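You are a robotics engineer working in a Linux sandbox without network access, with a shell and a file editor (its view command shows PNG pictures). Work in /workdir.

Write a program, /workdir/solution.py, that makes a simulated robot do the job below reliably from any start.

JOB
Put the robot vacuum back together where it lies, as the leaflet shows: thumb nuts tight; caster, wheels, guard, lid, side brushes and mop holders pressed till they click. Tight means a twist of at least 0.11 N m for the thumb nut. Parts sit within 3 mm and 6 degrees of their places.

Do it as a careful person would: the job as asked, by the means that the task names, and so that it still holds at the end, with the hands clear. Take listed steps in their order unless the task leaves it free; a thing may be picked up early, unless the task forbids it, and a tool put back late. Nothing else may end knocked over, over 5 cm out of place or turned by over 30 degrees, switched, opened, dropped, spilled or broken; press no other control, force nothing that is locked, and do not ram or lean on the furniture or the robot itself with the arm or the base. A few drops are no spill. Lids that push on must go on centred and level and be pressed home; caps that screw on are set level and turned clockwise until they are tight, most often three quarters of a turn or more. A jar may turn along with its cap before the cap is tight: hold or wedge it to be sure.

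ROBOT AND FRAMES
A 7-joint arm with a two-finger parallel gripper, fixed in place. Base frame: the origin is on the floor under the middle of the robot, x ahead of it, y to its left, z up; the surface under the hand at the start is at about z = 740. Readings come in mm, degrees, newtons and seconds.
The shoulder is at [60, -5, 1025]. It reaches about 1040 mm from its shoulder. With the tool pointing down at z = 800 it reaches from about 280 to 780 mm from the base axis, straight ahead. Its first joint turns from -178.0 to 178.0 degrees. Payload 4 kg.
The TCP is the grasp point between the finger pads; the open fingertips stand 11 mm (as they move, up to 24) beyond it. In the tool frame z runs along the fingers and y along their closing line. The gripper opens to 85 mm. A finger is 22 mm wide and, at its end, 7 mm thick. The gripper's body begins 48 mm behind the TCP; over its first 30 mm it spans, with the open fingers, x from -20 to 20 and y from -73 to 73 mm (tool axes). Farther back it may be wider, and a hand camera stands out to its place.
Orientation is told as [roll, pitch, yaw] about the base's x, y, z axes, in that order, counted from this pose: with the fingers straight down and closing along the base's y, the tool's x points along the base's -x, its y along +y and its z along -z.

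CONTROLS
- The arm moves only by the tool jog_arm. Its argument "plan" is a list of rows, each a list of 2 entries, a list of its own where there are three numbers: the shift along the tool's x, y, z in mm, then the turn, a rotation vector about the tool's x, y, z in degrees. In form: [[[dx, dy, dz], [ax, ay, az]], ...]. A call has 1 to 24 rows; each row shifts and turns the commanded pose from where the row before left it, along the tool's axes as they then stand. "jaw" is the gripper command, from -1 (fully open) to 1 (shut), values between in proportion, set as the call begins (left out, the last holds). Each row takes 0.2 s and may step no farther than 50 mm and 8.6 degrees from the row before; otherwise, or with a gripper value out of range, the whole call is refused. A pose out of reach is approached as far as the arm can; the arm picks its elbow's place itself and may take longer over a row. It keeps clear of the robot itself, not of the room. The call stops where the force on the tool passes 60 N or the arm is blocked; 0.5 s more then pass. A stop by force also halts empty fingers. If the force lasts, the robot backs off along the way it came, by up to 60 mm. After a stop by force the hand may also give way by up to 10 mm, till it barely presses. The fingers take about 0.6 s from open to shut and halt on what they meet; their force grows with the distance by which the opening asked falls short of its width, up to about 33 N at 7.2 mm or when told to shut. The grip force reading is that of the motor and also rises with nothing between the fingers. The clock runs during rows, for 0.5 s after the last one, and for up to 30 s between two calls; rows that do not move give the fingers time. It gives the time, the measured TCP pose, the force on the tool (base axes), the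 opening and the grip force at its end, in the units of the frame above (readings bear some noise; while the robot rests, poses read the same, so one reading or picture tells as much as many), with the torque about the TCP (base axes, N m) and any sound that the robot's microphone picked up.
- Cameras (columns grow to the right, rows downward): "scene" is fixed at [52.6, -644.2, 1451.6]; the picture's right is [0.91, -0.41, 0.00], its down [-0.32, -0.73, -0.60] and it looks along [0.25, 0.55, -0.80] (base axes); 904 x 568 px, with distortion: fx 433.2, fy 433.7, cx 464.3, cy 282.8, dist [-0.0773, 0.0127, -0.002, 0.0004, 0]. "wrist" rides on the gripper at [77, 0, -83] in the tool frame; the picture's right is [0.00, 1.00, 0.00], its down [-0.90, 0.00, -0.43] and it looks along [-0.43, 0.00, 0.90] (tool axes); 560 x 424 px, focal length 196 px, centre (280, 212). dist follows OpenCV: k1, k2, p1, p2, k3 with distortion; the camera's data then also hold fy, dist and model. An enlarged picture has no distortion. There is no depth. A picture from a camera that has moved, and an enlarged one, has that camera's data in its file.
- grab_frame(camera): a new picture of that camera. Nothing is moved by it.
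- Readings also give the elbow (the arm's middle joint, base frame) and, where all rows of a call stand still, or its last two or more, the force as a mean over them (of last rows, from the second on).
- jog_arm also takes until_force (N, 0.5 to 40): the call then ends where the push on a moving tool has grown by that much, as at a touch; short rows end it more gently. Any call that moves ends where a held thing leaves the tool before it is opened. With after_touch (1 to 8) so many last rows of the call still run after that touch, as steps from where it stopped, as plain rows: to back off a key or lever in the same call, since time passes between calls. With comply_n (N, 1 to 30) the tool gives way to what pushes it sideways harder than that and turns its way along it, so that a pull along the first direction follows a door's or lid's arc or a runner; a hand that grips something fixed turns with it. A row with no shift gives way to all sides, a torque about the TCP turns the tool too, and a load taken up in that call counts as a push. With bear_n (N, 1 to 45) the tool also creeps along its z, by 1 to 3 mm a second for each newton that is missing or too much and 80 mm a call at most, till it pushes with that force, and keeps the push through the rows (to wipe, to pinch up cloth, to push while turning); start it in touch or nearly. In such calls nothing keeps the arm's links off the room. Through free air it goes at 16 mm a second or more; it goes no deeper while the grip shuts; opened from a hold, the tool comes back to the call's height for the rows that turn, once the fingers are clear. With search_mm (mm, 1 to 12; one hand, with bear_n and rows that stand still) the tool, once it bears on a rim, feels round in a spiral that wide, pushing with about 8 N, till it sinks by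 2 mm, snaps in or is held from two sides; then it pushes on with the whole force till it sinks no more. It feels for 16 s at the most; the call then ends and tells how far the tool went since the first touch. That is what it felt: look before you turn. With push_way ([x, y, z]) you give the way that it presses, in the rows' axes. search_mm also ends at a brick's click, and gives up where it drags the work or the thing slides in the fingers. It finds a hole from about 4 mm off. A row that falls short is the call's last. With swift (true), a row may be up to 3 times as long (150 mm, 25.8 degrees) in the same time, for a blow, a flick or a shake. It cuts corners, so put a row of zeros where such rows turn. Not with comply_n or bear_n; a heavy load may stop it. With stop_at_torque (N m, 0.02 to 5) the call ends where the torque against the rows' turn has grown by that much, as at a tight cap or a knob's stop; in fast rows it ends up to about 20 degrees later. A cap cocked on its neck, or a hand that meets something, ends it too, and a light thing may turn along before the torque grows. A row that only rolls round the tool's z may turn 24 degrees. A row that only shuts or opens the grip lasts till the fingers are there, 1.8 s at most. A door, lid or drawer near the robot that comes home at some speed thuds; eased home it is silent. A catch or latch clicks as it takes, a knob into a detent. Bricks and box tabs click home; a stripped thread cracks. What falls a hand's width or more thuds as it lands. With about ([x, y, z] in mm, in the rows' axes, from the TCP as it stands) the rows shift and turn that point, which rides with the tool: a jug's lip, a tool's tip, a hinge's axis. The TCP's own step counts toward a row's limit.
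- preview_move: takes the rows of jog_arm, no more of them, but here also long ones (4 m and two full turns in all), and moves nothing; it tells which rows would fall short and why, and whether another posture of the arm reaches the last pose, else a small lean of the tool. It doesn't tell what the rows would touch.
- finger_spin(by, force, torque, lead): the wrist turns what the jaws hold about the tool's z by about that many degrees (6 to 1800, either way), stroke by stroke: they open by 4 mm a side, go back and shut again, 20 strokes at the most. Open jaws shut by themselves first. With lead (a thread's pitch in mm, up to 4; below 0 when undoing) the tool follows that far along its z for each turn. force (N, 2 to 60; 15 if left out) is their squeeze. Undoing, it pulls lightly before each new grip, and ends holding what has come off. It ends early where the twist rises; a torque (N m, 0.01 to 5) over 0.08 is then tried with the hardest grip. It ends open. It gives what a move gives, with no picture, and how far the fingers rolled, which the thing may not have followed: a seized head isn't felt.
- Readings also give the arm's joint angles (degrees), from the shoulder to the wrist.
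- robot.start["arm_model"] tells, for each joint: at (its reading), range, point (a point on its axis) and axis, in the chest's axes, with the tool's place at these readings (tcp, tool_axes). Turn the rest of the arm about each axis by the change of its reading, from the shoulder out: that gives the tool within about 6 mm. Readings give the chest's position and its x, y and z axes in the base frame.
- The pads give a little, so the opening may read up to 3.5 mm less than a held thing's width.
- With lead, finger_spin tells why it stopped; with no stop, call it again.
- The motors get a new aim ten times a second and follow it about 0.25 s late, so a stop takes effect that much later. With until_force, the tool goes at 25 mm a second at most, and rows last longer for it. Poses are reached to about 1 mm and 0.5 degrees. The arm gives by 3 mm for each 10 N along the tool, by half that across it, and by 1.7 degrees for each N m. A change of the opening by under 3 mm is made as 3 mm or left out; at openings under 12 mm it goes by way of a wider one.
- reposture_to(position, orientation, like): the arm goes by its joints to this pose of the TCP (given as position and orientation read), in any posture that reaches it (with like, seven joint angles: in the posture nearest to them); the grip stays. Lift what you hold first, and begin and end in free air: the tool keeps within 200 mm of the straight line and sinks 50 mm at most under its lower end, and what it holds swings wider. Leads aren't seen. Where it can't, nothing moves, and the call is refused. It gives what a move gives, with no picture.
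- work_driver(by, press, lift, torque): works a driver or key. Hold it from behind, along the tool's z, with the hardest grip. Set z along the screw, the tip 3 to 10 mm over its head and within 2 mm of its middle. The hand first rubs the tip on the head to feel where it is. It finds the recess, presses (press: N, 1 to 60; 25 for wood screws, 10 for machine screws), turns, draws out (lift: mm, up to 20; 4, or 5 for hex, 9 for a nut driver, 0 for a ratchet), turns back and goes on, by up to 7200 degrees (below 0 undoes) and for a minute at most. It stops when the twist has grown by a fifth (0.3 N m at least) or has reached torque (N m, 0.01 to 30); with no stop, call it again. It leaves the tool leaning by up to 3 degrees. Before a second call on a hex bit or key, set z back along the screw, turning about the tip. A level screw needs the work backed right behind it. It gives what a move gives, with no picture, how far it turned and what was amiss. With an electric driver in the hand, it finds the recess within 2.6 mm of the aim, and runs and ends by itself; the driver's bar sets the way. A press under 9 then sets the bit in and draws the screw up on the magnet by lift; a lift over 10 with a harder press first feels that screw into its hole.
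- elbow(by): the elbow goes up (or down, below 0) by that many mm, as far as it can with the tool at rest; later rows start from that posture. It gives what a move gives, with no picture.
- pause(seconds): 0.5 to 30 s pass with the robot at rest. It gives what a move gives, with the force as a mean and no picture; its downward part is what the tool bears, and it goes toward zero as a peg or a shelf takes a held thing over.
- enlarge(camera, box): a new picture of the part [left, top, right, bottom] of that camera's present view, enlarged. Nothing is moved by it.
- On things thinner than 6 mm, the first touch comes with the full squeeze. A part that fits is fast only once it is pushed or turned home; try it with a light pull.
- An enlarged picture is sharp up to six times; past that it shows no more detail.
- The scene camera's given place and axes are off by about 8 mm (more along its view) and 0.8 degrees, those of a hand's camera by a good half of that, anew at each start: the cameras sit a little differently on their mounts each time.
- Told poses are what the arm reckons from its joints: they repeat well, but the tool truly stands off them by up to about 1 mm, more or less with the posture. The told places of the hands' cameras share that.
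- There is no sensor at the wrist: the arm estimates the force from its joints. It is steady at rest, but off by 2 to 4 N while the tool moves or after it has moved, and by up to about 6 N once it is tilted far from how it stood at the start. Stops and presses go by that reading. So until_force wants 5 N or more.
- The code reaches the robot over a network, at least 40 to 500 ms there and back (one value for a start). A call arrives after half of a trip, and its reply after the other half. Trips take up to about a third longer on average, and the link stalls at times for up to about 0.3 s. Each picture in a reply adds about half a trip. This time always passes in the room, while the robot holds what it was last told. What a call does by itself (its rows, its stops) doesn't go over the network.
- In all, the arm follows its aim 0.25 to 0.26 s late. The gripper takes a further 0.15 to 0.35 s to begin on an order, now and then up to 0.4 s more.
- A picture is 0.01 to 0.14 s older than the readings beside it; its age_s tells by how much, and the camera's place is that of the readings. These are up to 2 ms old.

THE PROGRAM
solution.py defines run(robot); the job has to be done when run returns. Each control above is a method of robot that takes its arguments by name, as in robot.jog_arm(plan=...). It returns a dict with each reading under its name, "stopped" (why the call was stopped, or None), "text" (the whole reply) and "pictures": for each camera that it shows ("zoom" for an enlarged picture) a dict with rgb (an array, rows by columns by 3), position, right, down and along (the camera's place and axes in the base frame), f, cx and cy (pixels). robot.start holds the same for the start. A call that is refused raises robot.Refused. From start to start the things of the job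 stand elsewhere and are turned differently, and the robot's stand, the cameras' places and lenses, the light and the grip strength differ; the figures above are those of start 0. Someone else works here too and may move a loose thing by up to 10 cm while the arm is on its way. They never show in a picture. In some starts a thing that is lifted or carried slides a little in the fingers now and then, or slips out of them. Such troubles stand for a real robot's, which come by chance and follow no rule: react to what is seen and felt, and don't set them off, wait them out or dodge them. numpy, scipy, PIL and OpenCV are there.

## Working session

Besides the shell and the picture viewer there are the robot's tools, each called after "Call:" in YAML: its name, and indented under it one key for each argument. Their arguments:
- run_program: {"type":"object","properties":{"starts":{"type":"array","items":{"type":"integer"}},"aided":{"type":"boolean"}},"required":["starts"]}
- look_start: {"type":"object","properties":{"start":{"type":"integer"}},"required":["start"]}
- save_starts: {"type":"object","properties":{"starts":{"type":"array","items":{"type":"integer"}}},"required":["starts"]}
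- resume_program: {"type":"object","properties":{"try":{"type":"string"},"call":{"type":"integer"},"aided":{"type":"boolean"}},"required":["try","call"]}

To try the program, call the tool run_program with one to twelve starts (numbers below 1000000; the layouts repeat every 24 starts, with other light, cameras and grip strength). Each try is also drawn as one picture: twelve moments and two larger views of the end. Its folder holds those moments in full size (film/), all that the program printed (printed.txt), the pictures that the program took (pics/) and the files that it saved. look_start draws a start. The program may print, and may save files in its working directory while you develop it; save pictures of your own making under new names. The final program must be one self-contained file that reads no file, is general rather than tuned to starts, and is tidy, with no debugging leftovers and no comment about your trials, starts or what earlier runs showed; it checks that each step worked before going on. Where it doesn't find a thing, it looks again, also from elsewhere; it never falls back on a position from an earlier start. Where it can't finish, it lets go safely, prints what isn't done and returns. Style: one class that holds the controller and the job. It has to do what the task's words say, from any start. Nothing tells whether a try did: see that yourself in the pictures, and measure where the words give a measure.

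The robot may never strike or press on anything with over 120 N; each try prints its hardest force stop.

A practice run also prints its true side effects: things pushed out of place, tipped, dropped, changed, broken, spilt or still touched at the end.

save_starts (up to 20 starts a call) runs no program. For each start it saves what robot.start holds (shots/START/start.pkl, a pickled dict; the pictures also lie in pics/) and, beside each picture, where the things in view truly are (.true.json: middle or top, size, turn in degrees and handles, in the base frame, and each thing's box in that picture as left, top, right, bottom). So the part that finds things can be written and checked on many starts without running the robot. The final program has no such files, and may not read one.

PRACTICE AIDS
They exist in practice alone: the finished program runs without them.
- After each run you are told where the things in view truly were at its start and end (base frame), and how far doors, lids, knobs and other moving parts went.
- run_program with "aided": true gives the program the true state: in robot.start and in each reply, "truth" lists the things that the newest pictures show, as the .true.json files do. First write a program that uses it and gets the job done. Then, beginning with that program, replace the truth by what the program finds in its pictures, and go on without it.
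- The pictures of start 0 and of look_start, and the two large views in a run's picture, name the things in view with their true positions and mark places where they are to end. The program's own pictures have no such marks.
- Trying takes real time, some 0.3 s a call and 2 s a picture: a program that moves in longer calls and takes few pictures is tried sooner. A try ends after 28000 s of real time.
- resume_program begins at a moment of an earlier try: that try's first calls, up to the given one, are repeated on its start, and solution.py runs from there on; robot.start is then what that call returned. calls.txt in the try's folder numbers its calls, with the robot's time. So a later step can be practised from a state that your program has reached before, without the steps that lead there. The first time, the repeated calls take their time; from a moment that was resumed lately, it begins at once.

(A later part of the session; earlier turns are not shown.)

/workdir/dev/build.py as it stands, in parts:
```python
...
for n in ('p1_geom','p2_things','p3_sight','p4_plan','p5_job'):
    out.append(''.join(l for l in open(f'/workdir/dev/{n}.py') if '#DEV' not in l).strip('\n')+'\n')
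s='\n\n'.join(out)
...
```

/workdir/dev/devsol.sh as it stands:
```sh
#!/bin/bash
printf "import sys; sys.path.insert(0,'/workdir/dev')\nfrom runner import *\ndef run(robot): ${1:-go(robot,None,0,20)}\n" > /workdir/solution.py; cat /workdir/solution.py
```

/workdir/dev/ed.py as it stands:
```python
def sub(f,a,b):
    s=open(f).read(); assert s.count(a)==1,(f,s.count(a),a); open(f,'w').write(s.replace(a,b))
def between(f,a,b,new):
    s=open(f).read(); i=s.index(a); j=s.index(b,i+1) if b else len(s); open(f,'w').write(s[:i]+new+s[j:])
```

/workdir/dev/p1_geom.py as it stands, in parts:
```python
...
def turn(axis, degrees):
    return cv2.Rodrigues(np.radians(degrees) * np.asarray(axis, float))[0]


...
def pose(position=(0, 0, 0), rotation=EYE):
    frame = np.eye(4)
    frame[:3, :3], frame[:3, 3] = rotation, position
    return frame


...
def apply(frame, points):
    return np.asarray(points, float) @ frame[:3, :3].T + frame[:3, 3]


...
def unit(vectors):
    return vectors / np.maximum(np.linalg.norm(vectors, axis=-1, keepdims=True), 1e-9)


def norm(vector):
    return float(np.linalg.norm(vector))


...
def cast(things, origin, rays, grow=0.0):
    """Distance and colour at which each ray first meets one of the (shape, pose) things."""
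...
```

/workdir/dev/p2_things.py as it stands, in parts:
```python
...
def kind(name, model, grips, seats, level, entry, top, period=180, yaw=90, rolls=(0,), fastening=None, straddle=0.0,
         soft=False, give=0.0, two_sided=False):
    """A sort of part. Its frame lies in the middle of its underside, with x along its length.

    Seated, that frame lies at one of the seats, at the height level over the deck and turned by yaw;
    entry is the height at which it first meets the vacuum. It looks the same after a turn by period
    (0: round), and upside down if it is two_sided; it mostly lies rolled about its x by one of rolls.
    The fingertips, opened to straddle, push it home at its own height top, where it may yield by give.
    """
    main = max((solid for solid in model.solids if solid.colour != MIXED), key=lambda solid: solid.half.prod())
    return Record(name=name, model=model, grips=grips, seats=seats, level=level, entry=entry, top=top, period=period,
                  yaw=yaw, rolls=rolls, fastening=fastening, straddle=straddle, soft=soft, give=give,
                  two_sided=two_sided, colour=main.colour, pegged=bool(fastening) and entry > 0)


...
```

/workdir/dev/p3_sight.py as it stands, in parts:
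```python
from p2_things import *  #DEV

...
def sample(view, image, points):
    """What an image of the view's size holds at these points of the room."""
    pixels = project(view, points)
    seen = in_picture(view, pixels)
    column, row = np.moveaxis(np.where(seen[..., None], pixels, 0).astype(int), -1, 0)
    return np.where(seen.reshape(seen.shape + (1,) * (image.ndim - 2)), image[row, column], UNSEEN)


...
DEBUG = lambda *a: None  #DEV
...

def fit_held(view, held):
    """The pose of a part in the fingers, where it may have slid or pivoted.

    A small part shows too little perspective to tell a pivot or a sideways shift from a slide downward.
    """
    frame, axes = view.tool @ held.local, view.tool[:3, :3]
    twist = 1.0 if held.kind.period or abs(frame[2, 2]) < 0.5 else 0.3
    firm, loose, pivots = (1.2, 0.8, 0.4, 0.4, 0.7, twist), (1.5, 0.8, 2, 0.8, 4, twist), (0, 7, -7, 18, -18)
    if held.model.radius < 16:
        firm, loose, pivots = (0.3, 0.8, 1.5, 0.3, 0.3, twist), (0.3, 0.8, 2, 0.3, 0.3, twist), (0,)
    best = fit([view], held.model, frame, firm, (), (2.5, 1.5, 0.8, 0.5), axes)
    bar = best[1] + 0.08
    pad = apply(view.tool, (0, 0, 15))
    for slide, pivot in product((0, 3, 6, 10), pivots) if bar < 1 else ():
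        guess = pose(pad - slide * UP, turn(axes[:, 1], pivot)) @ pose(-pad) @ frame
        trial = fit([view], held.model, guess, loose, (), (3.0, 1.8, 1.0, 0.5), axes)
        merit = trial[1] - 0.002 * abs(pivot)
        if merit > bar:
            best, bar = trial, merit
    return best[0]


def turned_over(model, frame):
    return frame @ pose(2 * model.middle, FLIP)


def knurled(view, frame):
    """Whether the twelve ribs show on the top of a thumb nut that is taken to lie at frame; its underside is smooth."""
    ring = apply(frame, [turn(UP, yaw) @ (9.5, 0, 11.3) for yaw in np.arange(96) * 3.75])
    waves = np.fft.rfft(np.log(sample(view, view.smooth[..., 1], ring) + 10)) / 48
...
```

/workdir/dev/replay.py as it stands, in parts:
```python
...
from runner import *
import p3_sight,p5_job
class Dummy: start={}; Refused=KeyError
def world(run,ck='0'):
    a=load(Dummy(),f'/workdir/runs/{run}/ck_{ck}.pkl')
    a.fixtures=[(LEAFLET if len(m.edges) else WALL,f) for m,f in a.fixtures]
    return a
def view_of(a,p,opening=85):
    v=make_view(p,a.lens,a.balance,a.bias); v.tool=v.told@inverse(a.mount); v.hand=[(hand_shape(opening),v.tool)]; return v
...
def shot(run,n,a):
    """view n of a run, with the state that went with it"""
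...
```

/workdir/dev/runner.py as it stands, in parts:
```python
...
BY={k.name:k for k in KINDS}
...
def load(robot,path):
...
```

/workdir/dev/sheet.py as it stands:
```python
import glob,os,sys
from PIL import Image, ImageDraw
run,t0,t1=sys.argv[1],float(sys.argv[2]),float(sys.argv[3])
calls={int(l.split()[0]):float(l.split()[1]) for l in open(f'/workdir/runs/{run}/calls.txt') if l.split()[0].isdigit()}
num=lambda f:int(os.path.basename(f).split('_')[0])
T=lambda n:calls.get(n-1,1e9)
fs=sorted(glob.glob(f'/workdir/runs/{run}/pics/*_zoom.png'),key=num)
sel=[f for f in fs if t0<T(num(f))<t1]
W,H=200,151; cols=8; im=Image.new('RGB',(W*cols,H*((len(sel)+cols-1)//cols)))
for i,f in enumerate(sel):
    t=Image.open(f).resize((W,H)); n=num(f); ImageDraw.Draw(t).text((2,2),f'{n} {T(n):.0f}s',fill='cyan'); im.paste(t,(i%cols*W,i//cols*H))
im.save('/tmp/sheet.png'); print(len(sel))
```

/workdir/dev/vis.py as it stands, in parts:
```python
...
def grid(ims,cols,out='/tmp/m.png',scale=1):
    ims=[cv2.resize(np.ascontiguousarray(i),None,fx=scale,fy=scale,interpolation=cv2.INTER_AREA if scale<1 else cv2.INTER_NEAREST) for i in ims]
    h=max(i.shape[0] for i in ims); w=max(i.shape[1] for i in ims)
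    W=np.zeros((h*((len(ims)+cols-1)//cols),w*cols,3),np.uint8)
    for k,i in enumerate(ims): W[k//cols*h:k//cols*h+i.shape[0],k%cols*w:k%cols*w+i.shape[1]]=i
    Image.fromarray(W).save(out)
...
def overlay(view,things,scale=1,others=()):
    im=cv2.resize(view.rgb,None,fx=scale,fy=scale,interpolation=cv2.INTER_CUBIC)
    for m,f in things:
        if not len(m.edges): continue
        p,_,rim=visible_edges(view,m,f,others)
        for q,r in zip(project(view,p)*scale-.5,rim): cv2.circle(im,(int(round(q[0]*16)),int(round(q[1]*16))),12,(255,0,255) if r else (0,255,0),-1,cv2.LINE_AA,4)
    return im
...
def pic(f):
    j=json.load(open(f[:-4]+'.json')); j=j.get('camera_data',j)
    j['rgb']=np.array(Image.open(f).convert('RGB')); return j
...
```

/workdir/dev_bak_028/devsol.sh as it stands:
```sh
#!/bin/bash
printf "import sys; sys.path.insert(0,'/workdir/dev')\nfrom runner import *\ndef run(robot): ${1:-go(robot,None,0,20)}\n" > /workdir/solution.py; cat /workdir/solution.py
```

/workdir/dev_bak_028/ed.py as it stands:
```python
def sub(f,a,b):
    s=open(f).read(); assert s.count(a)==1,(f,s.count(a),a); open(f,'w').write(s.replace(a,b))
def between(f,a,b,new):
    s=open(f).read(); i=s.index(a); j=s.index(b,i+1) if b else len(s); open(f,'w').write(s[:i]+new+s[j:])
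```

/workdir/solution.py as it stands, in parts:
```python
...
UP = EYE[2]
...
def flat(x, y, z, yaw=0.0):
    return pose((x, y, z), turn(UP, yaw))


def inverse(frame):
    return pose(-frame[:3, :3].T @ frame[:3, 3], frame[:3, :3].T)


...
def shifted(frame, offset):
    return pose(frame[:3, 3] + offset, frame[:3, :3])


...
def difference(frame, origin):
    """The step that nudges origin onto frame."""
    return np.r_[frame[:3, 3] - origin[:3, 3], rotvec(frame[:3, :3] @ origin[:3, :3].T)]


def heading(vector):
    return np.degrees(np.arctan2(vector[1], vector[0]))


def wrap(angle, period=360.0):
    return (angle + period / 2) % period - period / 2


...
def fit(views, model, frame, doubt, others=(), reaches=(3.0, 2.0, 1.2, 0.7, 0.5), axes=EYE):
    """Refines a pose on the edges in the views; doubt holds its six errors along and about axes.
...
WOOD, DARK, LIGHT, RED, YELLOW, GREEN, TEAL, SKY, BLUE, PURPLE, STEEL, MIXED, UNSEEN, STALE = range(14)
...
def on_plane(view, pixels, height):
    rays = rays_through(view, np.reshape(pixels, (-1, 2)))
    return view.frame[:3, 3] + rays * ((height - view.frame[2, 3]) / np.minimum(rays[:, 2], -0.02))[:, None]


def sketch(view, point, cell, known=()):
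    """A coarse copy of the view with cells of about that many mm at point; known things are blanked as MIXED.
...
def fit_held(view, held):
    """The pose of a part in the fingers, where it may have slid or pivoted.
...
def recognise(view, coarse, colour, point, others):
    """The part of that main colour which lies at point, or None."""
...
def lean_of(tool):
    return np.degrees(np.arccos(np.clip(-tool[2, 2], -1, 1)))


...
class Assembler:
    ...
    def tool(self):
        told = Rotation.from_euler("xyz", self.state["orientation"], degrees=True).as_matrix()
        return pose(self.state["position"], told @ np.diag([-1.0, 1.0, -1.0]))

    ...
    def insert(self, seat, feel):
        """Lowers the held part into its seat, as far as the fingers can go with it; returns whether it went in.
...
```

View /tmp/s1.png

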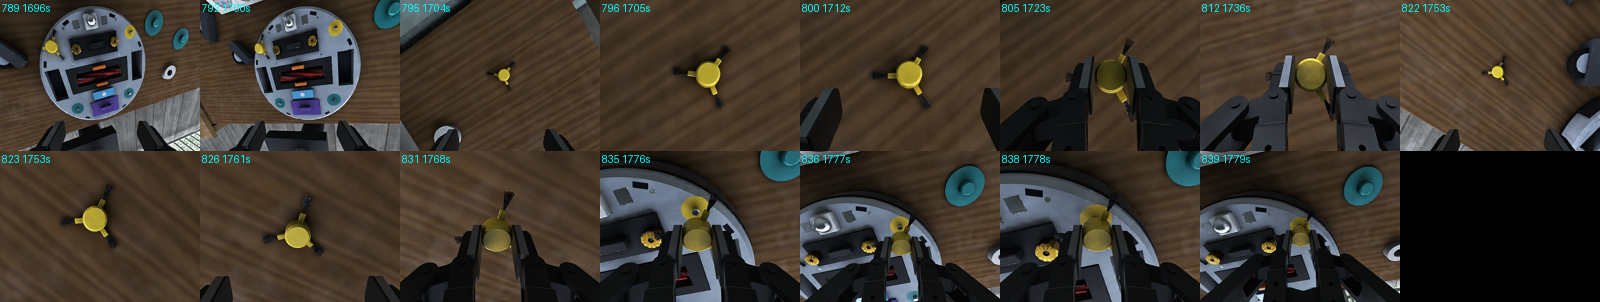

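View /tmp/sheet.png

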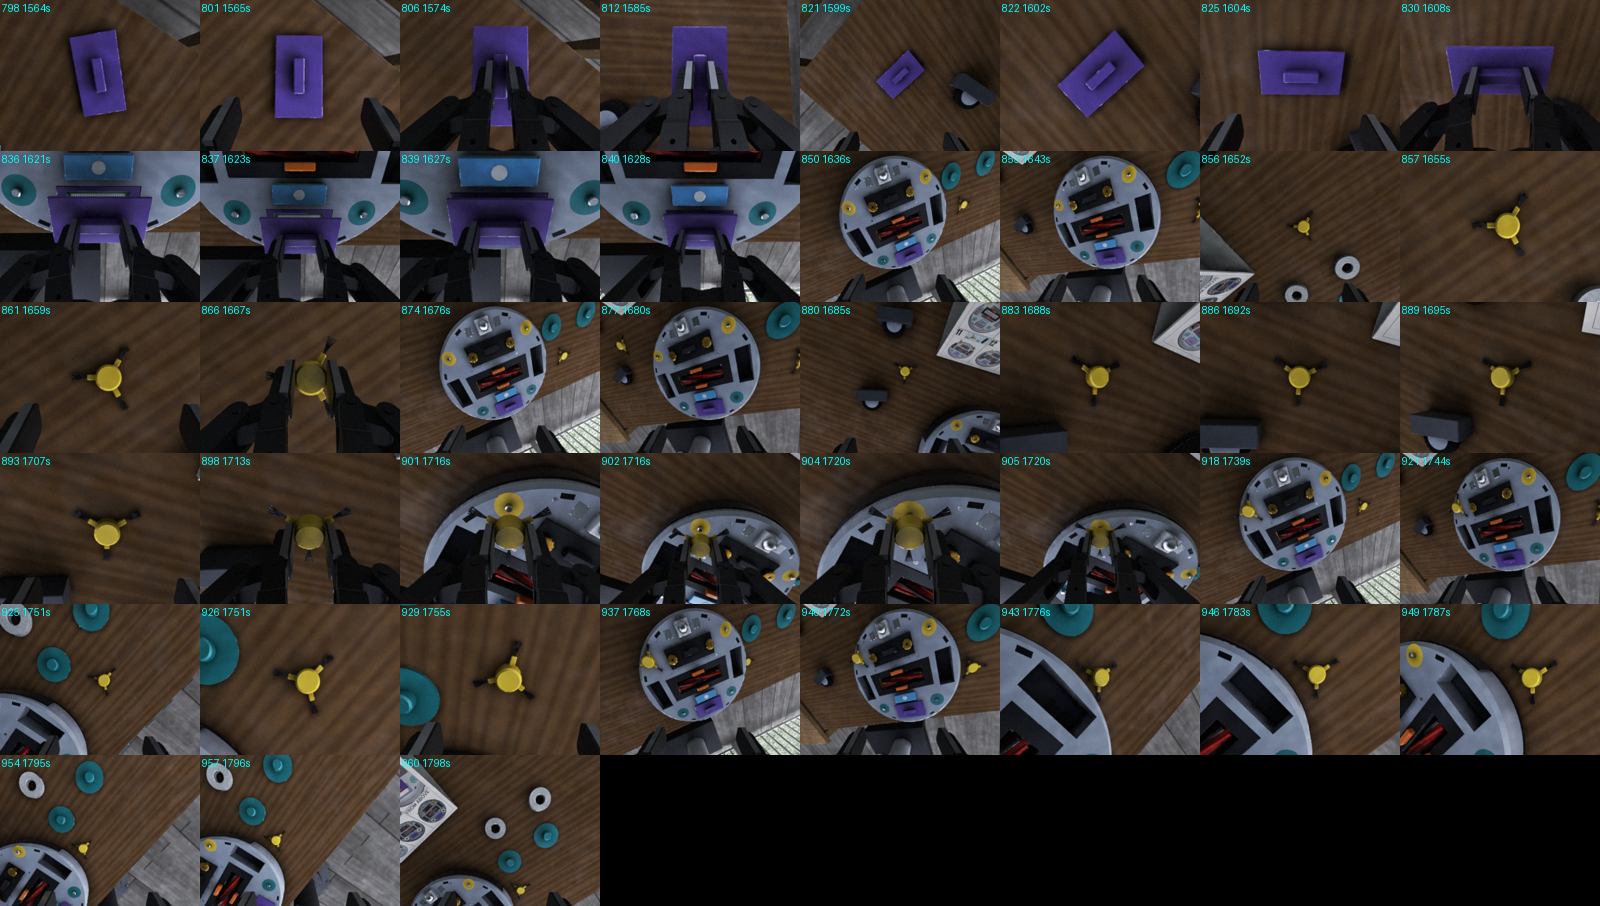

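```bash
cd /workdir && python dev/sheet.py 028_start66 1798 1990; dev/devsol.sh "go(robot,None,0,16)"; cat dev/step.sh
```

```text
31
import sys; sys.path.insert(0,'/workdir/dev')
from runner import *
def run(robot): go(robot,None,0,16)
#!/bin/bash
# notes of one step: step.sh RUN N [all]
if [ -z "$3" ]; then awk "/checkpoint $2 /{p=1;print;next} /checkpoint/{p=0} p" $1/log.txt | grep '##\|   view' | grep -v 'vacuum \[' | sed 's/^## //; s/^   view /v/' | tr '\n' '|' | cut -c1-${W:-3000}; echo
else awk "/checkpoint $2 /{p=1;print;next} /checkpoint/{p=0} p" $1/log.txt | cut -c1-${W:-170}; fi
```

View /tmp/sheet.png

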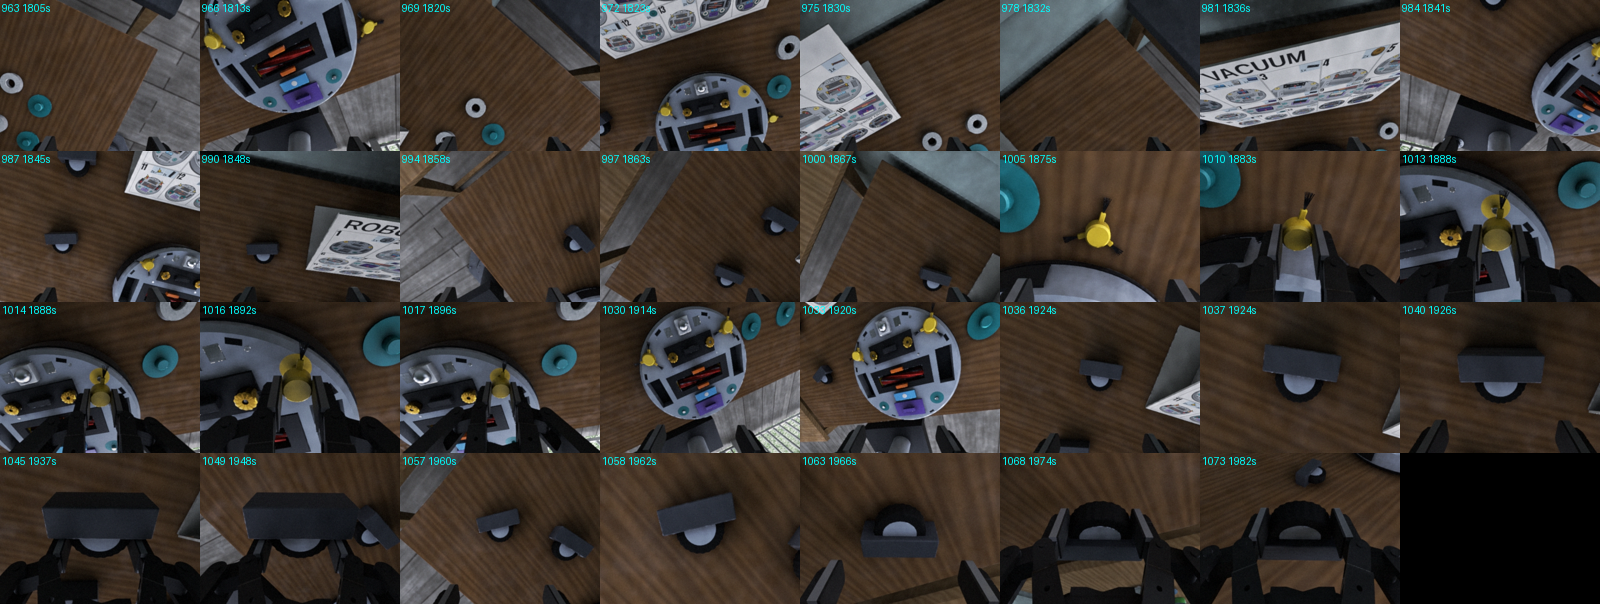

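Call:
run_program:
  starts: [66,71]
  aided: true

```text
start 66: the program ran to its end; ended at 2085 s after 1145 calls; force stops 2, the hardest at 63 N; side effects: none; picture: runs/029_start66/film.png
truly, at the start (base frame, mm): robot vacuum middle [405.0, -125.0, 780.0], turned -90.0 degrees; battery pack middle [507.0, 105.0, 755.0], turned -97.0 degrees; battery cover middle [422.0, 374.0, 747.0], turned -18.0 degrees; brush roller middle [291.0, 181.0, 754.0], turned -89.0 degrees; water cartridge middle [682.0, -379.0, 756.0], turned -178.0 degrees; dust cassette middle [265.0, -551.0, 760.0], turned -108.0 degrees; foam filter middle [332.0, -679.0, 746.0], turned 88.0 degrees; pleated filter middle [363.0, -531.0, 747.0], turned 53.0 degrees; mop pad middle [574.0, -381.0, 747.0], turned 40.0 degrees; mop pad middle [561.0, -524.0, 747.0], turned -2.0 degrees; thumb nut middle [587.0, 181.0, 746.0], turned 157.0 degrees; thumb nut middle [242.0, 301.0, 746.0], turned 125.0 degrees; ball caster middle [279.0, 400.0, 755.0], turned 58.0 degrees; drive wheel middle [484.0, 224.0, 758.0], turned -164.0 degrees; drive wheel middle [694.0, 223.0, 758.0], turned -168.0 degrees; roller guard middle [378.0, 178.0, 748.0], turned 96.0 degrees
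truly, at the end (base frame, mm): robot vacuum middle [405.0, -125.0, 780.0], turned -90.0 degrees; battery cover middle [486.0, -127.0, 813.0], turned -90.0 degrees; brush roller middle [405.0, -125.0, 793.0], turned 90.0 degrees; water cartridge middle [347.0, -125.0, 800.0], turned 90.0 degrees; dust cassette middle [296.0, -125.0, 786.0], turned -90.0 degrees; mop pad middle [574.0, -381.0, 747.0], turned 40.0 degrees; mop pad middle [561.0, -524.0, 747.0], turned -2.0 degrees; thumb nut middle [484.0, -177.0, 816.0], turned 115.0 degrees; thumb nut middle [485.0, -75.0, 816.0], turned -179.0 degrees; ball caster middle [537.0, -126.0, 807.0], turned 89.0 degrees; drive wheel middle [406.0, 2.0, 807.0], turned -90.0 degrees; drive wheel middle [404.0, -252.0, 807.0], turned 90.0 degrees; roller guard middle [405.0, -125.0, 810.0], turned -90.0 degrees; side brush middle [493.0, -236.0, 814.0], turned -150.0 degrees; side brush middle [508.0, -24.0, 814.0], turned -31.0 degrees; cassette lid middle [297.0, -125.0, 813.0], turned 90.0 degrees

start 71: the program ran to its end; ended at 1934 s after 909 calls; force stops 0; side effects: none; picture: runs/029_start71/film.png
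truly, at the start (base frame, mm): robot vacuum middle [478.0, -84.0, 780.0], turned -91.0 degrees; battery pack middle [375.0, 407.0, 755.0], turned 92.0 degrees; battery cover middle [502.0, 317.0, 747.0], turned 90.0 degrees; brush roller middle [323.0, 191.0, 754.0], turned -89.0 degrees; water cartridge middle [395.0, -616.0, 756.0], turned 161.0 degrees; dust cassette middle [306.0, -323.0, 760.0], turned -90.0 degrees; foam filter middle [643.0, -506.0, 746.0], turned -118.0 degrees; pleated filter middle [469.0, -304.0, 747.0], turned -91.0 degrees; mop pad middle [399.0, -407.0, 747.0], turned -16.0 degrees; mop pad middle [756.0, -328.0, 747.0], turned -29.0 degrees; thumb nut middle [607.0, 320.0, 746.0], turned 163.0 degrees; thumb nut middle [469.0, 444.0, 746.0], turned 132.0 degrees; ball caster middle [312.0, 322.0, 755.0], turned -110.0 degrees; drive wheel middle [580.0, 150.0, 758.0], turned 125.0 degrees; drive wheel middle [703.0, 256.0, 758.0], turned 65.0 degrees; roller guard middle [398.0, 204.0, 748.0], turned -88.0 degrees
truly, at the end (base frame, mm): robot vacuum middle [478.0, -84.0, 780.0], turned -91.0 degrees; battery cover middle [559.0, -86.0, 813.0], turned 89.0 degrees; brush roller middle [479.0, -84.0, 793.0], turned 89.0 degrees; water cartridge middle [420.0, -83.0, 800.0], turned -91.0 degrees; dust cassette middle [370.0, -84.0, 786.0], turned -91.0 degrees; mop pad middle [399.0, -407.0, 747.0], turned -16.0 degrees; mop pad middle [756.0, -328.0, 747.0], turned -29.0 degrees; thumb nut middle [559.0, -34.0, 816.0], turned 115.0 degrees; thumb nut middle [558.0, -136.0, 816.0], turned 48.0 degrees; ball caster middle [610.0, -86.0, 807.0], turned 90.0 degrees; drive wheel middle [477.0, -211.0, 807.0], turned -91.0 degrees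; drive wheel middle [480.0, 43.0, 807.0], turned 89.0 degrees; roller guard middle [478.0, -84.0, 810.0], turned 89.0 degrees; side brush middle [576.0, 28.0, 814.0], turned 89.0 degrees; side brush middle [566.0, -195.0, 814.0], turned -151.0 degrees; cassette lid middle [370.0, -84.0, 812.0], turned 89.0 degrees
```

```bash
cd /workdir && cp dev/old/solution_028.py solution.py && cat > /tmp/by.py <<'EOF'
import sys; sys.path.insert(0,'/workdir/dev')
from replay import *
ims=[]
for run,app,ns in (('66',1005,(1010,1013,1016)),('71',826,(831,835,838))):
    a=world('029_start'+run,13); K=BY['side brush']
    P=lambda n:pic(f'/workdir/runs/028_start{run}/pics/{n:03d}_zoom.png')
    v=view_of(a,P(app)); c=sketch(v,on_plane(v,np.array([280,212]),a.table)[0],1.2,[])
    part=recognise(v,c,YELLOW,on_plane(v,np.array([280,212]),a.table+8)[0]-8*UP,[])
    print(run,'lying',part.frame[:3,3],heading(part.frame[:3,0]),part.trust)
    ims.append(overlay(v,[(K.model,part.frame)]))
    v=view_of(a,P(ns[0]),23)
    local=inverse(v.tool)@shifted(part.frame,45*UP)
    print('tool lean',lean_of(v.tool),'local',local[:3,3])
    held=Record(kind=K,model=K.model,local=local)
    for n in ns:
        v=view_of(a,P(n),23)
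        new=inverse(v.tool)@fit_held(v,held)
        d=difference(new,held.local); held.local=new; F=v.tool@new
        scan=[]
        for y in range(-12,13,3):
            fr,s=fit([v],K.model,F@flat(0,0,0,y),(1,1,1,.3,.3,.01),(),(1.5,.8,.5)); scan.append('%d:%.2f'%(y,s))
        print(n,'change',d,'yaw vs seat %.1f'%wrap(heading((inverse(a.vacuum)@F)[:3,0])-90,120),' '.join(scan))
        ims.append(overlay(v,[(K.model,F)],others=v.hand))
grid(ims,4,scale=.8)
EOF
python /tmp/by.py
```

```text
66 lying [ 370.37 -325.51  739.62] 19.301807067718883 1.619365951501292
tool lean 0.9755591696081033 local [-1.59 -0.35 31.56]
1010 change [-0.29  0.27 -0.02 -0.    0.07  0.11] yaw vs seat 49.7 -12:0.62 -9:0.65 -6:0.72 -3:0.80 0:0.83 3:0.84 6:0.65 9:0.65 12:0.67
1013 change [ 0.24  0.01  0.01  0.   -0.06 -0.  ] yaw vs seat -0.0 -12:0.56 -9:0.58 -6:0.63 -3:0.72 0:0.69 3:0.69 6:0.76 9:0.94 12:0.76
1016 change [ 0.12 -0.06  0.01 -0.01 -0.03 -0.01] yaw vs seat 0.0 -12:0.63 -9:0.63 -6:0.65 -3:0.67 0:0.68 3:0.72 6:0.78 9:0.92 12:0.71
71 lying [462.71 288.88 739.92] 10.41447948436923 1.7574370999169087
tool lean 0.09701439647646441 local [ 0.9  -0.14 28.91]
831 change [-0.47 -0.05 -0.05  0.01 -0.01 -0.06] yaw vs seat 41.2 -12:0.74 -9:0.73 -6:0.75 -3:0.80 0:0.97 3:0.78 6:0.74 9:0.77 12:0.68
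835 change [-0.11  0.03 -0.    0.01  0.04 -0.05] yaw vs seat -0.0 -12:0.68 -9:0.81 -6:0.90 -3:0.76 0:0.82 3:0.79 6:0.68 9:0.71 12:0.80
838 change [ 0.01 -0.02  0.01  0.01  0.03 -0.05] yaw vs seat 0.1 -12:0.67 -9:0.91 -6:0.84 -3:0.68 0:0.76 3:0.77 6:0.67 9:0.75 12:0.73
```

View /tmp/m.png

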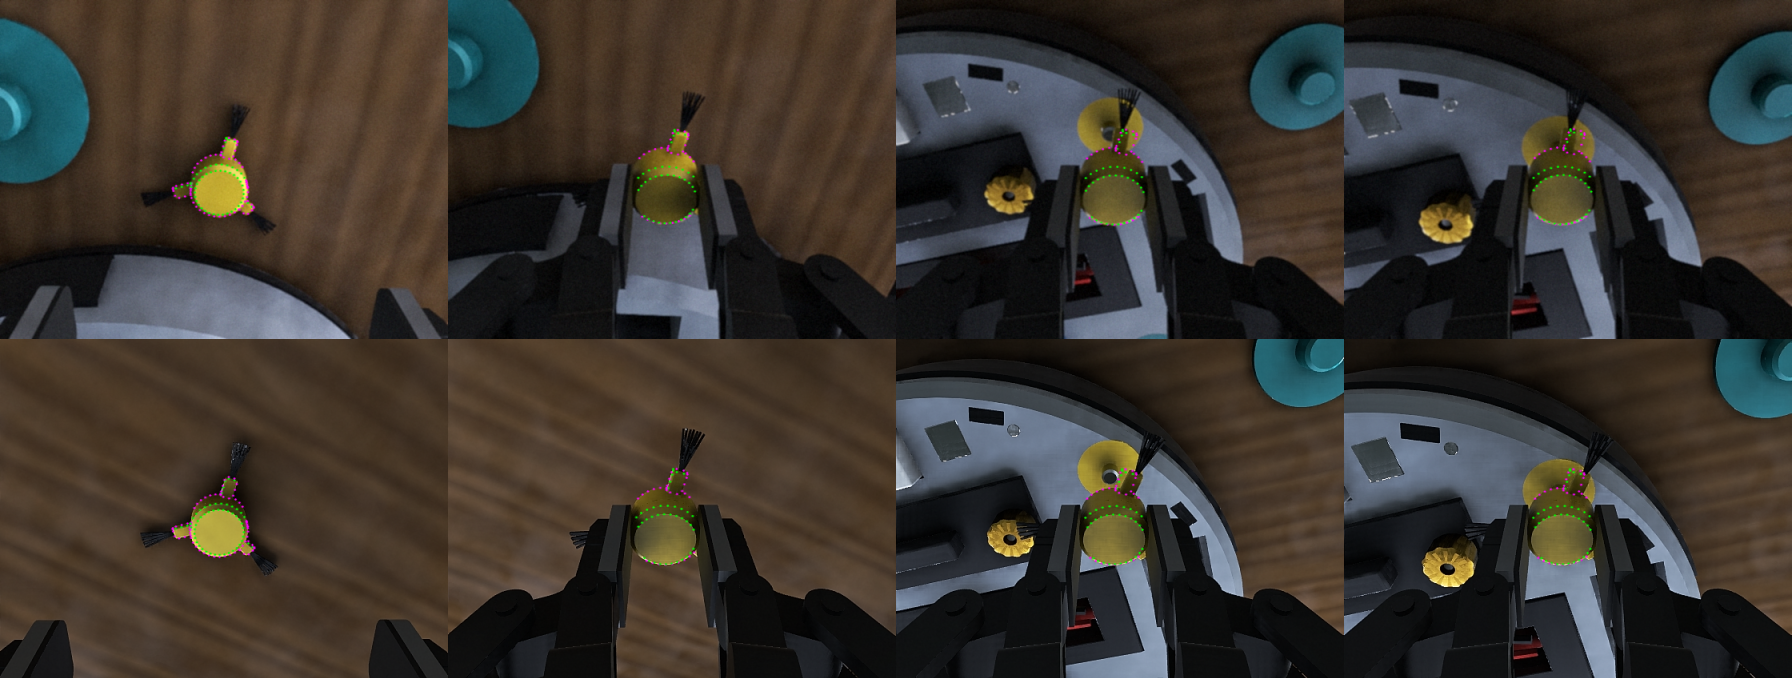

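```bash
cd /workdir && cat > /tmp/e4.py <<'EOF'
import sys; sys.path.insert(0,'/workdir/dev')
from ed import *
G,T,S,P,J=[f'/workdir/dev/{n}.py' for n in ('p1_geom','p2_things','p3_sight','p4_plan','p5_job')]
between(S,"def fit_held(view, held):","def turned_over",'''def fit_held(view, held):
    """The pose of a part in the fingers, where it may have slid, pivoted or, if held by a round hub, spun.

    A small part shows too little perspective to tell a pivot or a sideways shift from a slide downward.
    """
    frame, axes = view.tool @ held.local, view.tool[:3, :3]
    twist = 1.0 if held.kind.period or abs(frame[2, 2]) < 0.5 else 0.3
    firm, loose, pivots = (1.2, 0.8, 0.4, 0.4, 0.7, twist), (1.5, 0.8, 2, 0.8, 4, twist), (0, 7, -7, 18, -18)
    if held.model.radius < 16:
        firm, loose, pivots = (0.3, 0.8, 1.5, 0.3, 0.3, twist), (0.3, 0.8, 2, 0.3, 0.3, twist), (0,)
    spins = np.arange(-30, 31, 2) if held.kind.hubbed else (0,)

    def spun(guess):
        fits = [fit([view], held.model, guess @ flat(0, 0, 0, spin), firm, (), (2.5, 1.5, 0.8, 0.5), axes)
                for spin in spins]
        DEBUG("spins", spins, [support for _, support in fits])  #DEV
        return fits[np.argmax([support for _, support in fits] - 0.003 * np.abs(spins))]

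    frame, support = spun(frame)
    best, bar, pad = frame, support + 0.08, apply(view.tool, (0, 0, 15))
    for slide, pivot in product((0, 3, 6, 10), pivots) if bar < 1 else ():
        guess = pose(pad - slide * UP, turn(axes[:, 1], pivot)) @ pose(-pad) @ frame
        trial, support = fit([view], held.model, guess, loose, (), (3.0, 1.8, 1.0, 0.5), axes)
        if support - 0.002 * abs(pivot) > bar:
            best, bar = trial, support - 0.002 * abs(pivot)
    return spun(best)[0] if held.kind.hubbed and best is not frame else best


''')
sub(T,"""colour=main.colour, pegged=bool(fastening) and entry > 0)""","""colour=main.colour, pegged=bool(fastening) and entry > 0,
                  hubbed=bool(period) and grips[0].yaw is None)""")
EOF
python /tmp/e4.py; ls runs | sed 's/_start.*//' | sort | uniq -c | tail -12; ls runs/029_start66/pics | grep -c true; cat > dev/spint.py <<'EOF'
from replay import *
import re
rows=[]
for run in sys.argv[1:]:
    if not os.path.exists(f'/workdir/runs/{run}/ck_14.pkl'): continue
    a=world(run,13); L=open(f'/workdir/runs/{run}/log.txt').read()
    for n in re.findall(r'## hold [^\n]*\n   view (\d+)',L):
        d=pickle.load(open(f'/workdir/runs/{run}/v%03d.pkl'%int(n),'rb'))
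        if d['held'][0]!='side brush': continue
        v=shot(run,int(n),a); h=a.held; h.model=h.kind.model; got=[]
        p3_sight.DEBUG=lambda _,s,r: got.append(np.array(r))
        F=v.tool@h.local; t=time.time(); N=fit_held(v,h); dd=difference(N,F); r=got[0]; sp=np.arange(-30,31,2)
        k=np.argmax(r-.003*abs(sp)); far=r[abs(sp-sp[k])>5].max()
        arm=wrap(heading((inverse(v.tool)@F)[:3,0]),120)
        print(run,n,'z%.0f'%F[2,3],'arm %.0f'%arm,'up %.1f'%F[2,2],'spin %.1f'%dd[5],'shift %.1f'%norm(dd[:3]),'best %.2f zero %.2f far %.2f'%(r[k],r[15],far),'%.1fs'%(time.time()-t))
EOF
cd dev; python spint.py $(cd ../runs; ls -d 029* 027* 024* 023* 022* 2>/dev/null) > /tmp/spin.txt; wc -l /tmp/spin.txt; awk '{s=$9<0?-$9:$9; if(s>1.5) print}' /tmp/spin.txt; head -30 /tmp/spin.txt
```

```text
      6 018
      6 019
      6 020
      1 021
      6 022
      2 023
      6 024
      1 025
      1 026
      6 027
     12 028
      2 029
0
146 /tmp/spin.txt
022_start19 203 z826 arm -30 up 1.0 spin -2.0 shift 0.0 best 0.89 zero 0.86 far 0.82 0.3s
022_start19 208 z786 arm 15 up 1.0 spin 2.0 shift 0.1 best 0.90 zero 0.86 far 0.83 0.3s
022_start19 211 z825 arm 15 up 1.0 spin 2.0 shift 0.0 best 0.96 zero 0.90 far 0.89 0.2s
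022_start20 240 z824 arm -0 up 1.0 spin 2.0 shift 0.1 best 0.85 zero 0.84 far 0.73 0.3s
022_start23 199 z784 arm 15 up 1.0 spin 1.9 shift 0.2 best 0.90 zero 0.88 far 0.75 0.3s
022_start23 204 z829 arm 15 up 1.0 spin 1.9 shift 0.1 best 0.87 zero 0.84 far 0.78 0.3s
024_start51 195 z860 arm 0 up -1.0 spin -8.0 shift 0.2 best 0.88 zero 0.79 far 0.80 0.3s
024_start51 200 z801 arm 21 up -1.0 spin 4.0 shift 0.1 best 0.96 zero 0.86 far 0.97 0.2s
024_start51 201 z861 arm 21 up 0.5 spin -3.9 shift 0.1 best 0.92 zero 0.75 far 0.86 0.2s
024_start51 207 z844 arm 0 up 1.0 spin 1.9 shift 0.0 best 0.83 zero 0.83 far 0.80 0.3s
024_start51 209 z825 arm 0 up 1.0 spin 1.9 shift 0.0 best 0.91 zero 0.89 far 0.85 0.3s
024_start53 194 z828 arm 0 up 1.0 spin 2.0 shift 0.1 best 0.83 zero 0.81 far 0.73 0.3s
024_start58 190 z845 arm 45 up 1.0 spin 12.1 shift 0.0 best 0.94 zero 0.73 far 0.88 0.2s
024_start58 192 z825 arm 45 up 1.0 spin 12.1 shift 0.0 best 0.93 zero 0.77 far 0.82 0.2s
024_start59 173 z844 arm 15 up 1.0 spin 11.9 shift 0.0 best 0.96 zero 0.69 far 0.84 0.2s
024_start59 175 z825 arm 15 up 1.0 spin 12.0 shift 0.0 best 0.96 zero 0.70 far 0.88 0.2s
027_start62 198 z825 arm 1 up 1.0 spin -2.0 shift 0.0 best 0.94 zero 0.89 far 0.86 0.2s
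027_start63 186 z785 arm -49 up 1.0 spin 2.1 shift 0.0 best 0.93 zero 0.91 far 0.81 0.2s
027_start63 196 z787 arm -15 up 1.0 spin -1.9 shift 0.1 best 0.91 zero 0.86 far 0.78 0.3s
027_start64 152 z825 arm 30 up 1.0 spin 2.0 shift 0.1 best 0.89 zero 0.86 far 0.76 0.4s
029_start66 193 z838 arm 30 up 1.0 spin 2.0 shift 0.0 best 0.89 zero 0.77 far 0.83 0.3s
029_start71 132 z785 arm 60 up 1.0 spin -2.1 shift 0.1 best 0.97 zero 0.96 far 0.85 0.2s
029_start71 137 z801 arm -5 up -1.0 spin -2.0 shift 0.0 best 0.97 zero 0.86 far 0.94 0.2s
029_start71 138 z860 arm -5 up 0.5 spin 2.0 shift 0.0 best 0.86 zero 0.80 far 0.89 0.3s
029_start71 152 z841 arm 30 up 1.0 spin -2.0 shift 0.0 best 0.88 zero 0.86 far 0.85 0.3s
022_start19 200 z784 arm -30 up 1.0 spin -0.1 shift 0.1 best 0.96 zero 0.96 far 0.81 0.2s
022_start19 201 z845 arm -30 up 1.0 spin 0.0 shift 0.0 best 0.94 zero 0.94 far 0.86 0.2s
022_start19 203 z826 arm -30 up 1.0 spin -2.0 shift 0.0 best 0.89 zero 0.86 far 0.82 0.3s
022_start19 208 z786 arm 15 up 1.0 spin 2.0 shift 0.1 best 0.90 zero 0.86 far 0.83 0.3s
022_start19 209 z845 arm 15 up 1.0 spin 0.0 shift 0.0 best 0.92 zero 0.92 far 0.90 0.3s
022_start19 211 z825 arm 15 up 1.0 spin 2.0 shift 0.0 best 0.96 zero 0.90 far 0.89 0.2s
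022_start20 224 z784 arm 30 up 1.0 spin 0.1 shift 0.1 best 0.92 zero 0.92 far 0.83 0.2s
022_start20 225 z844 arm 30 up 1.0 spin 0.1 shift 0.0 best 0.94 zero 0.94 far 0.85 0.2s
022_start20 227 z825 arm 30 up 1.0 spin 0.1 shift 0.0 best 0.93 zero 0.93 far 0.82 0.2s
022_start20 232 z784 arm 57 up 1.0 spin 0.0 shift 0.0 best 0.97 zero 0.97 far 0.85 0.2s
022_start20 237 z863 arm -0 up 1.0 spin 0.2 shift 0.1 best 0.96 zero 0.96 far 0.86 0.2s
022_start20 238 z844 arm -0 up 1.0 spin 0.1 shift 0.0 best 0.90 zero 0.90 far 0.80 0.3s
022_start20 240 z824 arm -0 up 1.0 spin 2.0 shift 0.1 best 0.85 zero 0.84 far 0.73 0.3s
022_start21 217 z786 arm 15 up 1.0 spin 0.1 shift 0.1 best 0.93 zero 0.93 far 0.80 0.2s
022_start21 218 z845 arm 15 up 1.0 spin 0.1 shift 0.0 best 0.95 zero 0.95 far 0.82 0.2s
022_start21 226 z785 arm 43 up 1.0 spin 0.1 shift 0.1 best 1.00 zero 1.00 far 0.84 0.2s
022_start21 227 z838 arm 43 up 1.0 spin 0.0 shift 0.0 best 0.97 zero 0.97 far 0.85 0.2s
022_start21 231 z785 arm 30 up 1.0 spin 0.0 shift 0.1 best 0.93 zero 0.93 far 0.79 0.2s
022_start21 236 z786 arm -15 up 1.0 spin -0.1 shift 0.2 best 0.85 zero 0.85 far 0.72 0.3s
022_start21 237 z844 arm -15 up 1.0 spin -0.1 shift 0.0 best 0.97 zero 0.97 far 0.84 0.2s
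022_start21 239 z824 arm -15 up 1.0 spin -0.0 shift 0.0 best 0.91 zero 0.91 far 0.79 0.3s
022_start22 201 z785 arm 44 up 1.0 spin 0.1 shift 0.0 best 0.93 zero 0.93 far 0.87 0.2s
022_start22 202 z844 arm 44 up 1.0 spin -0.0 shift 0.0 best 0.97 zero 0.97 far 0.89 0.2s
022_start22 204 z825 arm 44 up 1.0 spin 0.0 shift 0.0 best 0.97 zero 0.97 far 0.85 0.2s
022_start22 209 z786 arm 45 up 1.0 spin 0.0 shift 0.0 best 0.94 zero 0.94 far 0.86 0.2s
022_start22 210 z845 arm 45 up 1.0 spin 0.1 shift 0.0 best 0.93 zero 0.93 far 0.89 0.2s
022_start22 212 z825 arm 45 up 1.0 spin 0.0 shift 0.0 best 0.93 zero 0.93 far 0.89 0.2s
022_start23 185 z784 arm 60 up 1.0 spin 0.0 shift 0.0 best 0.96 zero 0.96 far 0.86 0.2s
022_start23 186 z845 arm -60 up 1.0 spin -0.0 shift 0.0 best 0.96 zero 0.96 far 0.85 0.2s
022_start23 194 z785 arm 30 up 1.0 spin 0.0 shift 0.1 best 0.93 zero 0.93 far 0.88 0.2s
```

```bash
cd /workdir/dev && cat > spint2.py <<'EOF'
from replay import *
import re
from multiprocessing import Pool
def one(run):
    out=[]
    if not os.path.exists(f'/workdir/runs/{run}/ck_14.pkl'): return out
    a=world(run,13); L=open(f'/workdir/runs/{run}/log.txt').read()
    for n in re.findall(r'## hold [^\n]*\n   view (\d+)',L):
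        d=pickle.load(open(f'/workdir/runs/{run}/v%03d.pkl'%int(n),'rb'))
        if d['held'][0]!='side brush': continue
        v=shot(run,int(n),a); h=a.held; h.model=h.kind.model; F=v.tool@h.local
        if F[2,2]<.9: continue
        if (run,n) in (('024_start58','190'),('024_start58','192'),('024_start59','173'),('024_start59','175')): F=F@flat(0,0,0,12)
        es=[]
        for s,dz in ((0,0),(7,0),(-9,0),(13,2),(-15,2),(21,0)):
            h.local=inverse(v.tool)@shifted(F,dz*UP)@flat(0,0,0,s); dd=difference(fit_held(v,h),F); es.append((dd[5],norm(dd[:2])))
        out.append((run,n,F[2,3],wrap(heading((inverse(v.tool)@F)[:3,0]),120),np.array(es)))
    return out
if __name__=='__main__':
    R=sum(Pool(8).map(one,sys.argv[1:]),[]); E=np.array([r[4] for r in R])
    print(len(R),'rms',np.sqrt((np.clip(E[...,0],-4,4)**2).mean(0)),'over 4:',(abs(E[...,0])>4).sum(0),'xy>1',(E[...,1]>1).sum(0))
    for r in R:
        if abs(r[4][:,0]).max()>4: print(r[0],r[1],'z%.0f arm %.0f'%r[2:4],r[4][:,0].round())
EOF
nproc; OMP_NUM_THREADS=1 python spint2.py $(cd ../runs; ls -d 029* 027* 024* 022* 020* 019* 2>/dev/null)
```

```text
2
183 rms [0.64 1.15 1.02 1.51 1.31 1.41] over 4: [ 0  2  1 12  7 10] xy>1 [ 0  1  1 43 42  1]
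019_start1 220 z785 arm 15 [0. 1. 1. 7. 1. 1.]
019_start7 183 z786 arm 15 [ 0. -1. -1. -1. -1. 19.]
020_start18 166 z839 arm 30 [  0.   1.   1.   1. -15.   1.]
020_start8 155 z845 arm 30 [ 0. -1. -1. -1. -1. 31.]
022_start20 225 z844 arm 30 [ 0.  1.  1. -1. -1. 19.]
022_start22 201 z785 arm 44 [  0.  -1.  -1.   1. -15.  -1.]
024_start49 252 z838 arm 17 [-0.  1. -1. 17. -1.  1.]
024_start49 256 z784 arm 30 [ 0.  1. -1.  9.  1.  1.]
024_start49 264 z824 arm 15 [ 0.  1.  1. 15.  1. 13.]
024_start49 272 z825 arm 30 [  0.  -1.  -1.   5. -21.  17.]
024_start51 181 z784 arm 30 [-0. -1. -1. 13. -1. -1.]
024_start51 182 z845 arm 30 [ 0.  1.  1. 17.  1. 15.]
024_start51 184 z824 arm 30 [ 0. -1. -1.  9. -1. -1.]
024_start53 177 z828 arm 30 [-0. -1. -1. -1. -1. 19.]
024_start53 179 z825 arm 30 [ -0.  -1.  -1.  29. -19.  -1.]
024_start53 194 z828 arm 0 [  2.   1.   1.  -1. -11.   1.]
027_start62 195 z785 arm 1 [ -0.   1.   1.   1. -11.   1.]
029_start66 198 z845 arm 15 [ 0. 13. 13. 13.  1. 13.]
029_start66 206 z845 arm 15 [ 0.  1.  1. 17.  1. 19.]
029_start66 208 z825 arm 15 [  0.   9.   1.   9. -19.   9.]
```

```bash
cd /workdir/dev && cat > /tmp/e5.py <<'EOF'
import sys; sys.path.insert(0,'/workdir/dev')
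from ed import *
G,T,S,P,J=[f'/workdir/dev/{n}.py' for n in ('p1_geom','p2_things','p3_sight','p4_plan','p5_job')]
between(S,"def fit_held(view, held):","def turned_over",'''def bristles_show(view, frame):
    """How much darker the picture is along the bristles of a side brush at frame than on either side of them."""
    points = apply(frame, [turn(UP, arm + side) @ (radius, 0, 2) for side in (-14, -3, 0, 3, 14)
                           for arm in (0, 120, 240) for radius in range(25, 37)])
    lines = points - view.frame[:3, 3]
    clear = cast(view.hand, view.frame[:3, 3], unit(lines), 1.0)[0] > np.linalg.norm(lines, axis=1)
    shade = np.log(sample(view, view.smooth[..., 1], points) + 10).reshape(5, -1)
    darker = np.clip(shade[[0, 4]].min(0) - shade[1:4].mean(0), 0, 0.7)
    return darker[clear.reshape(5, -1).all(0)].sum() / 12


def fit_held(view, held):
    """The pose of a part in the fingers, where it may have slid, pivoted or, if it is a side brush, spun.

    A small part shows too little perspective to tell a pivot or a sideways shift from a slide downward.
    """
    frame, axes = view.tool @ held.local, view.tool[:3, :3]
    twist = 1.0 if held.kind.period or abs(frame[2, 2]) < 0.5 else 0.3
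    firm, loose, pivots = (1.2, 0.8, 0.4, 0.4, 0.7, twist), (1.5, 0.8, 2, 0.8, 4, twist), (0, 7, -7, 18, -18)
    if held.model.radius < 16:
        firm, loose, pivots = (0.3, 0.8, 1.5, 0.3, 0.3, twist), (0.3, 0.8, 2, 0.3, 0.3, twist), (0,)

    def refined(guess):
        return fit([view], held.model, guess, firm, (), (2.5, 1.5, 0.8, 0.5), axes)

    def spun(guess):
        spins = np.arange(-30, 31, 2)
        fits = [refined(guess @ flat(0, 0, 0, spin)) for spin in spins]
        return fits[np.argmax([support + KB * bristles_show(view, trial) for trial, support in fits] - KS * abs(spins))]

    frame, support = spun(frame) if held.kind.bristled else refined(frame)
    best, bar, pad = frame, support + 0.08, apply(view.tool, (0, 0, 15))
    for slide, pivot in product((0, 3, 6, 10), pivots) if bar < 1 else ():
        guess = pose(pad - slide * UP, turn(axes[:, 1], pivot)) @ pose(-pad) @ frame
        trial, support = fit([view], held.model, guess, loose, (), (3.0, 1.8, 1.0, 0.5), axes)
        if support - 0.002 * abs(pivot) > bar:
            best, bar = trial, support - 0.002 * abs(pivot)
    return spun(best)[0] if held.kind.bristled and best is not frame else best


import os; KB,KS=float(os.environ.get('KB',.4)),float(os.environ.get('KS',.003)) #DEV
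''')
sub(T,"hubbed=bool(period) and grips[0].yaw is None","bristled=period == 120")
EOF
python /tmp/e5.py; time OMP_NUM_THREADS=1 python spint2.py $(cd ../runs; ls -d 029* 027* 024* 022* 020* 019* 2>/dev/null)
```

```text
183 rms [0.94 1.28 1.29 1.3  1.3  1.3 ] over 4: [3 1 1 3 3 2] xy>1 [ 0  1  1 38 37  1]
019_start4 205 z823 arm 45 [-2. -3. -3. -5. -5. -3.]
019_start7 191 z784 arm 45 [-2. -5. -5. -1. -1. -5.]
022_start22 210 z845 arm 45 [-4. -3. -3. -3. -3. -3.]
022_start22 212 z825 arm 45 [-4. -3. -3. -3. -3. -3.]
024_start59 181 z844 arm -46 [0. 3. 3. 3. 3. 9.]
027_start63 181 z825 arm 45 [-4. -3. -3. -5. -5. -3.]
027_start63 191 z785 arm 45 [-4. -3. -3. -1. -1. -3.]
027_start64 140 z825 arm 45 [-2. -1. -1. -5. -5. -1.]
real	3m44.843s
user	7m20.623s
sys	0m0.673s
```

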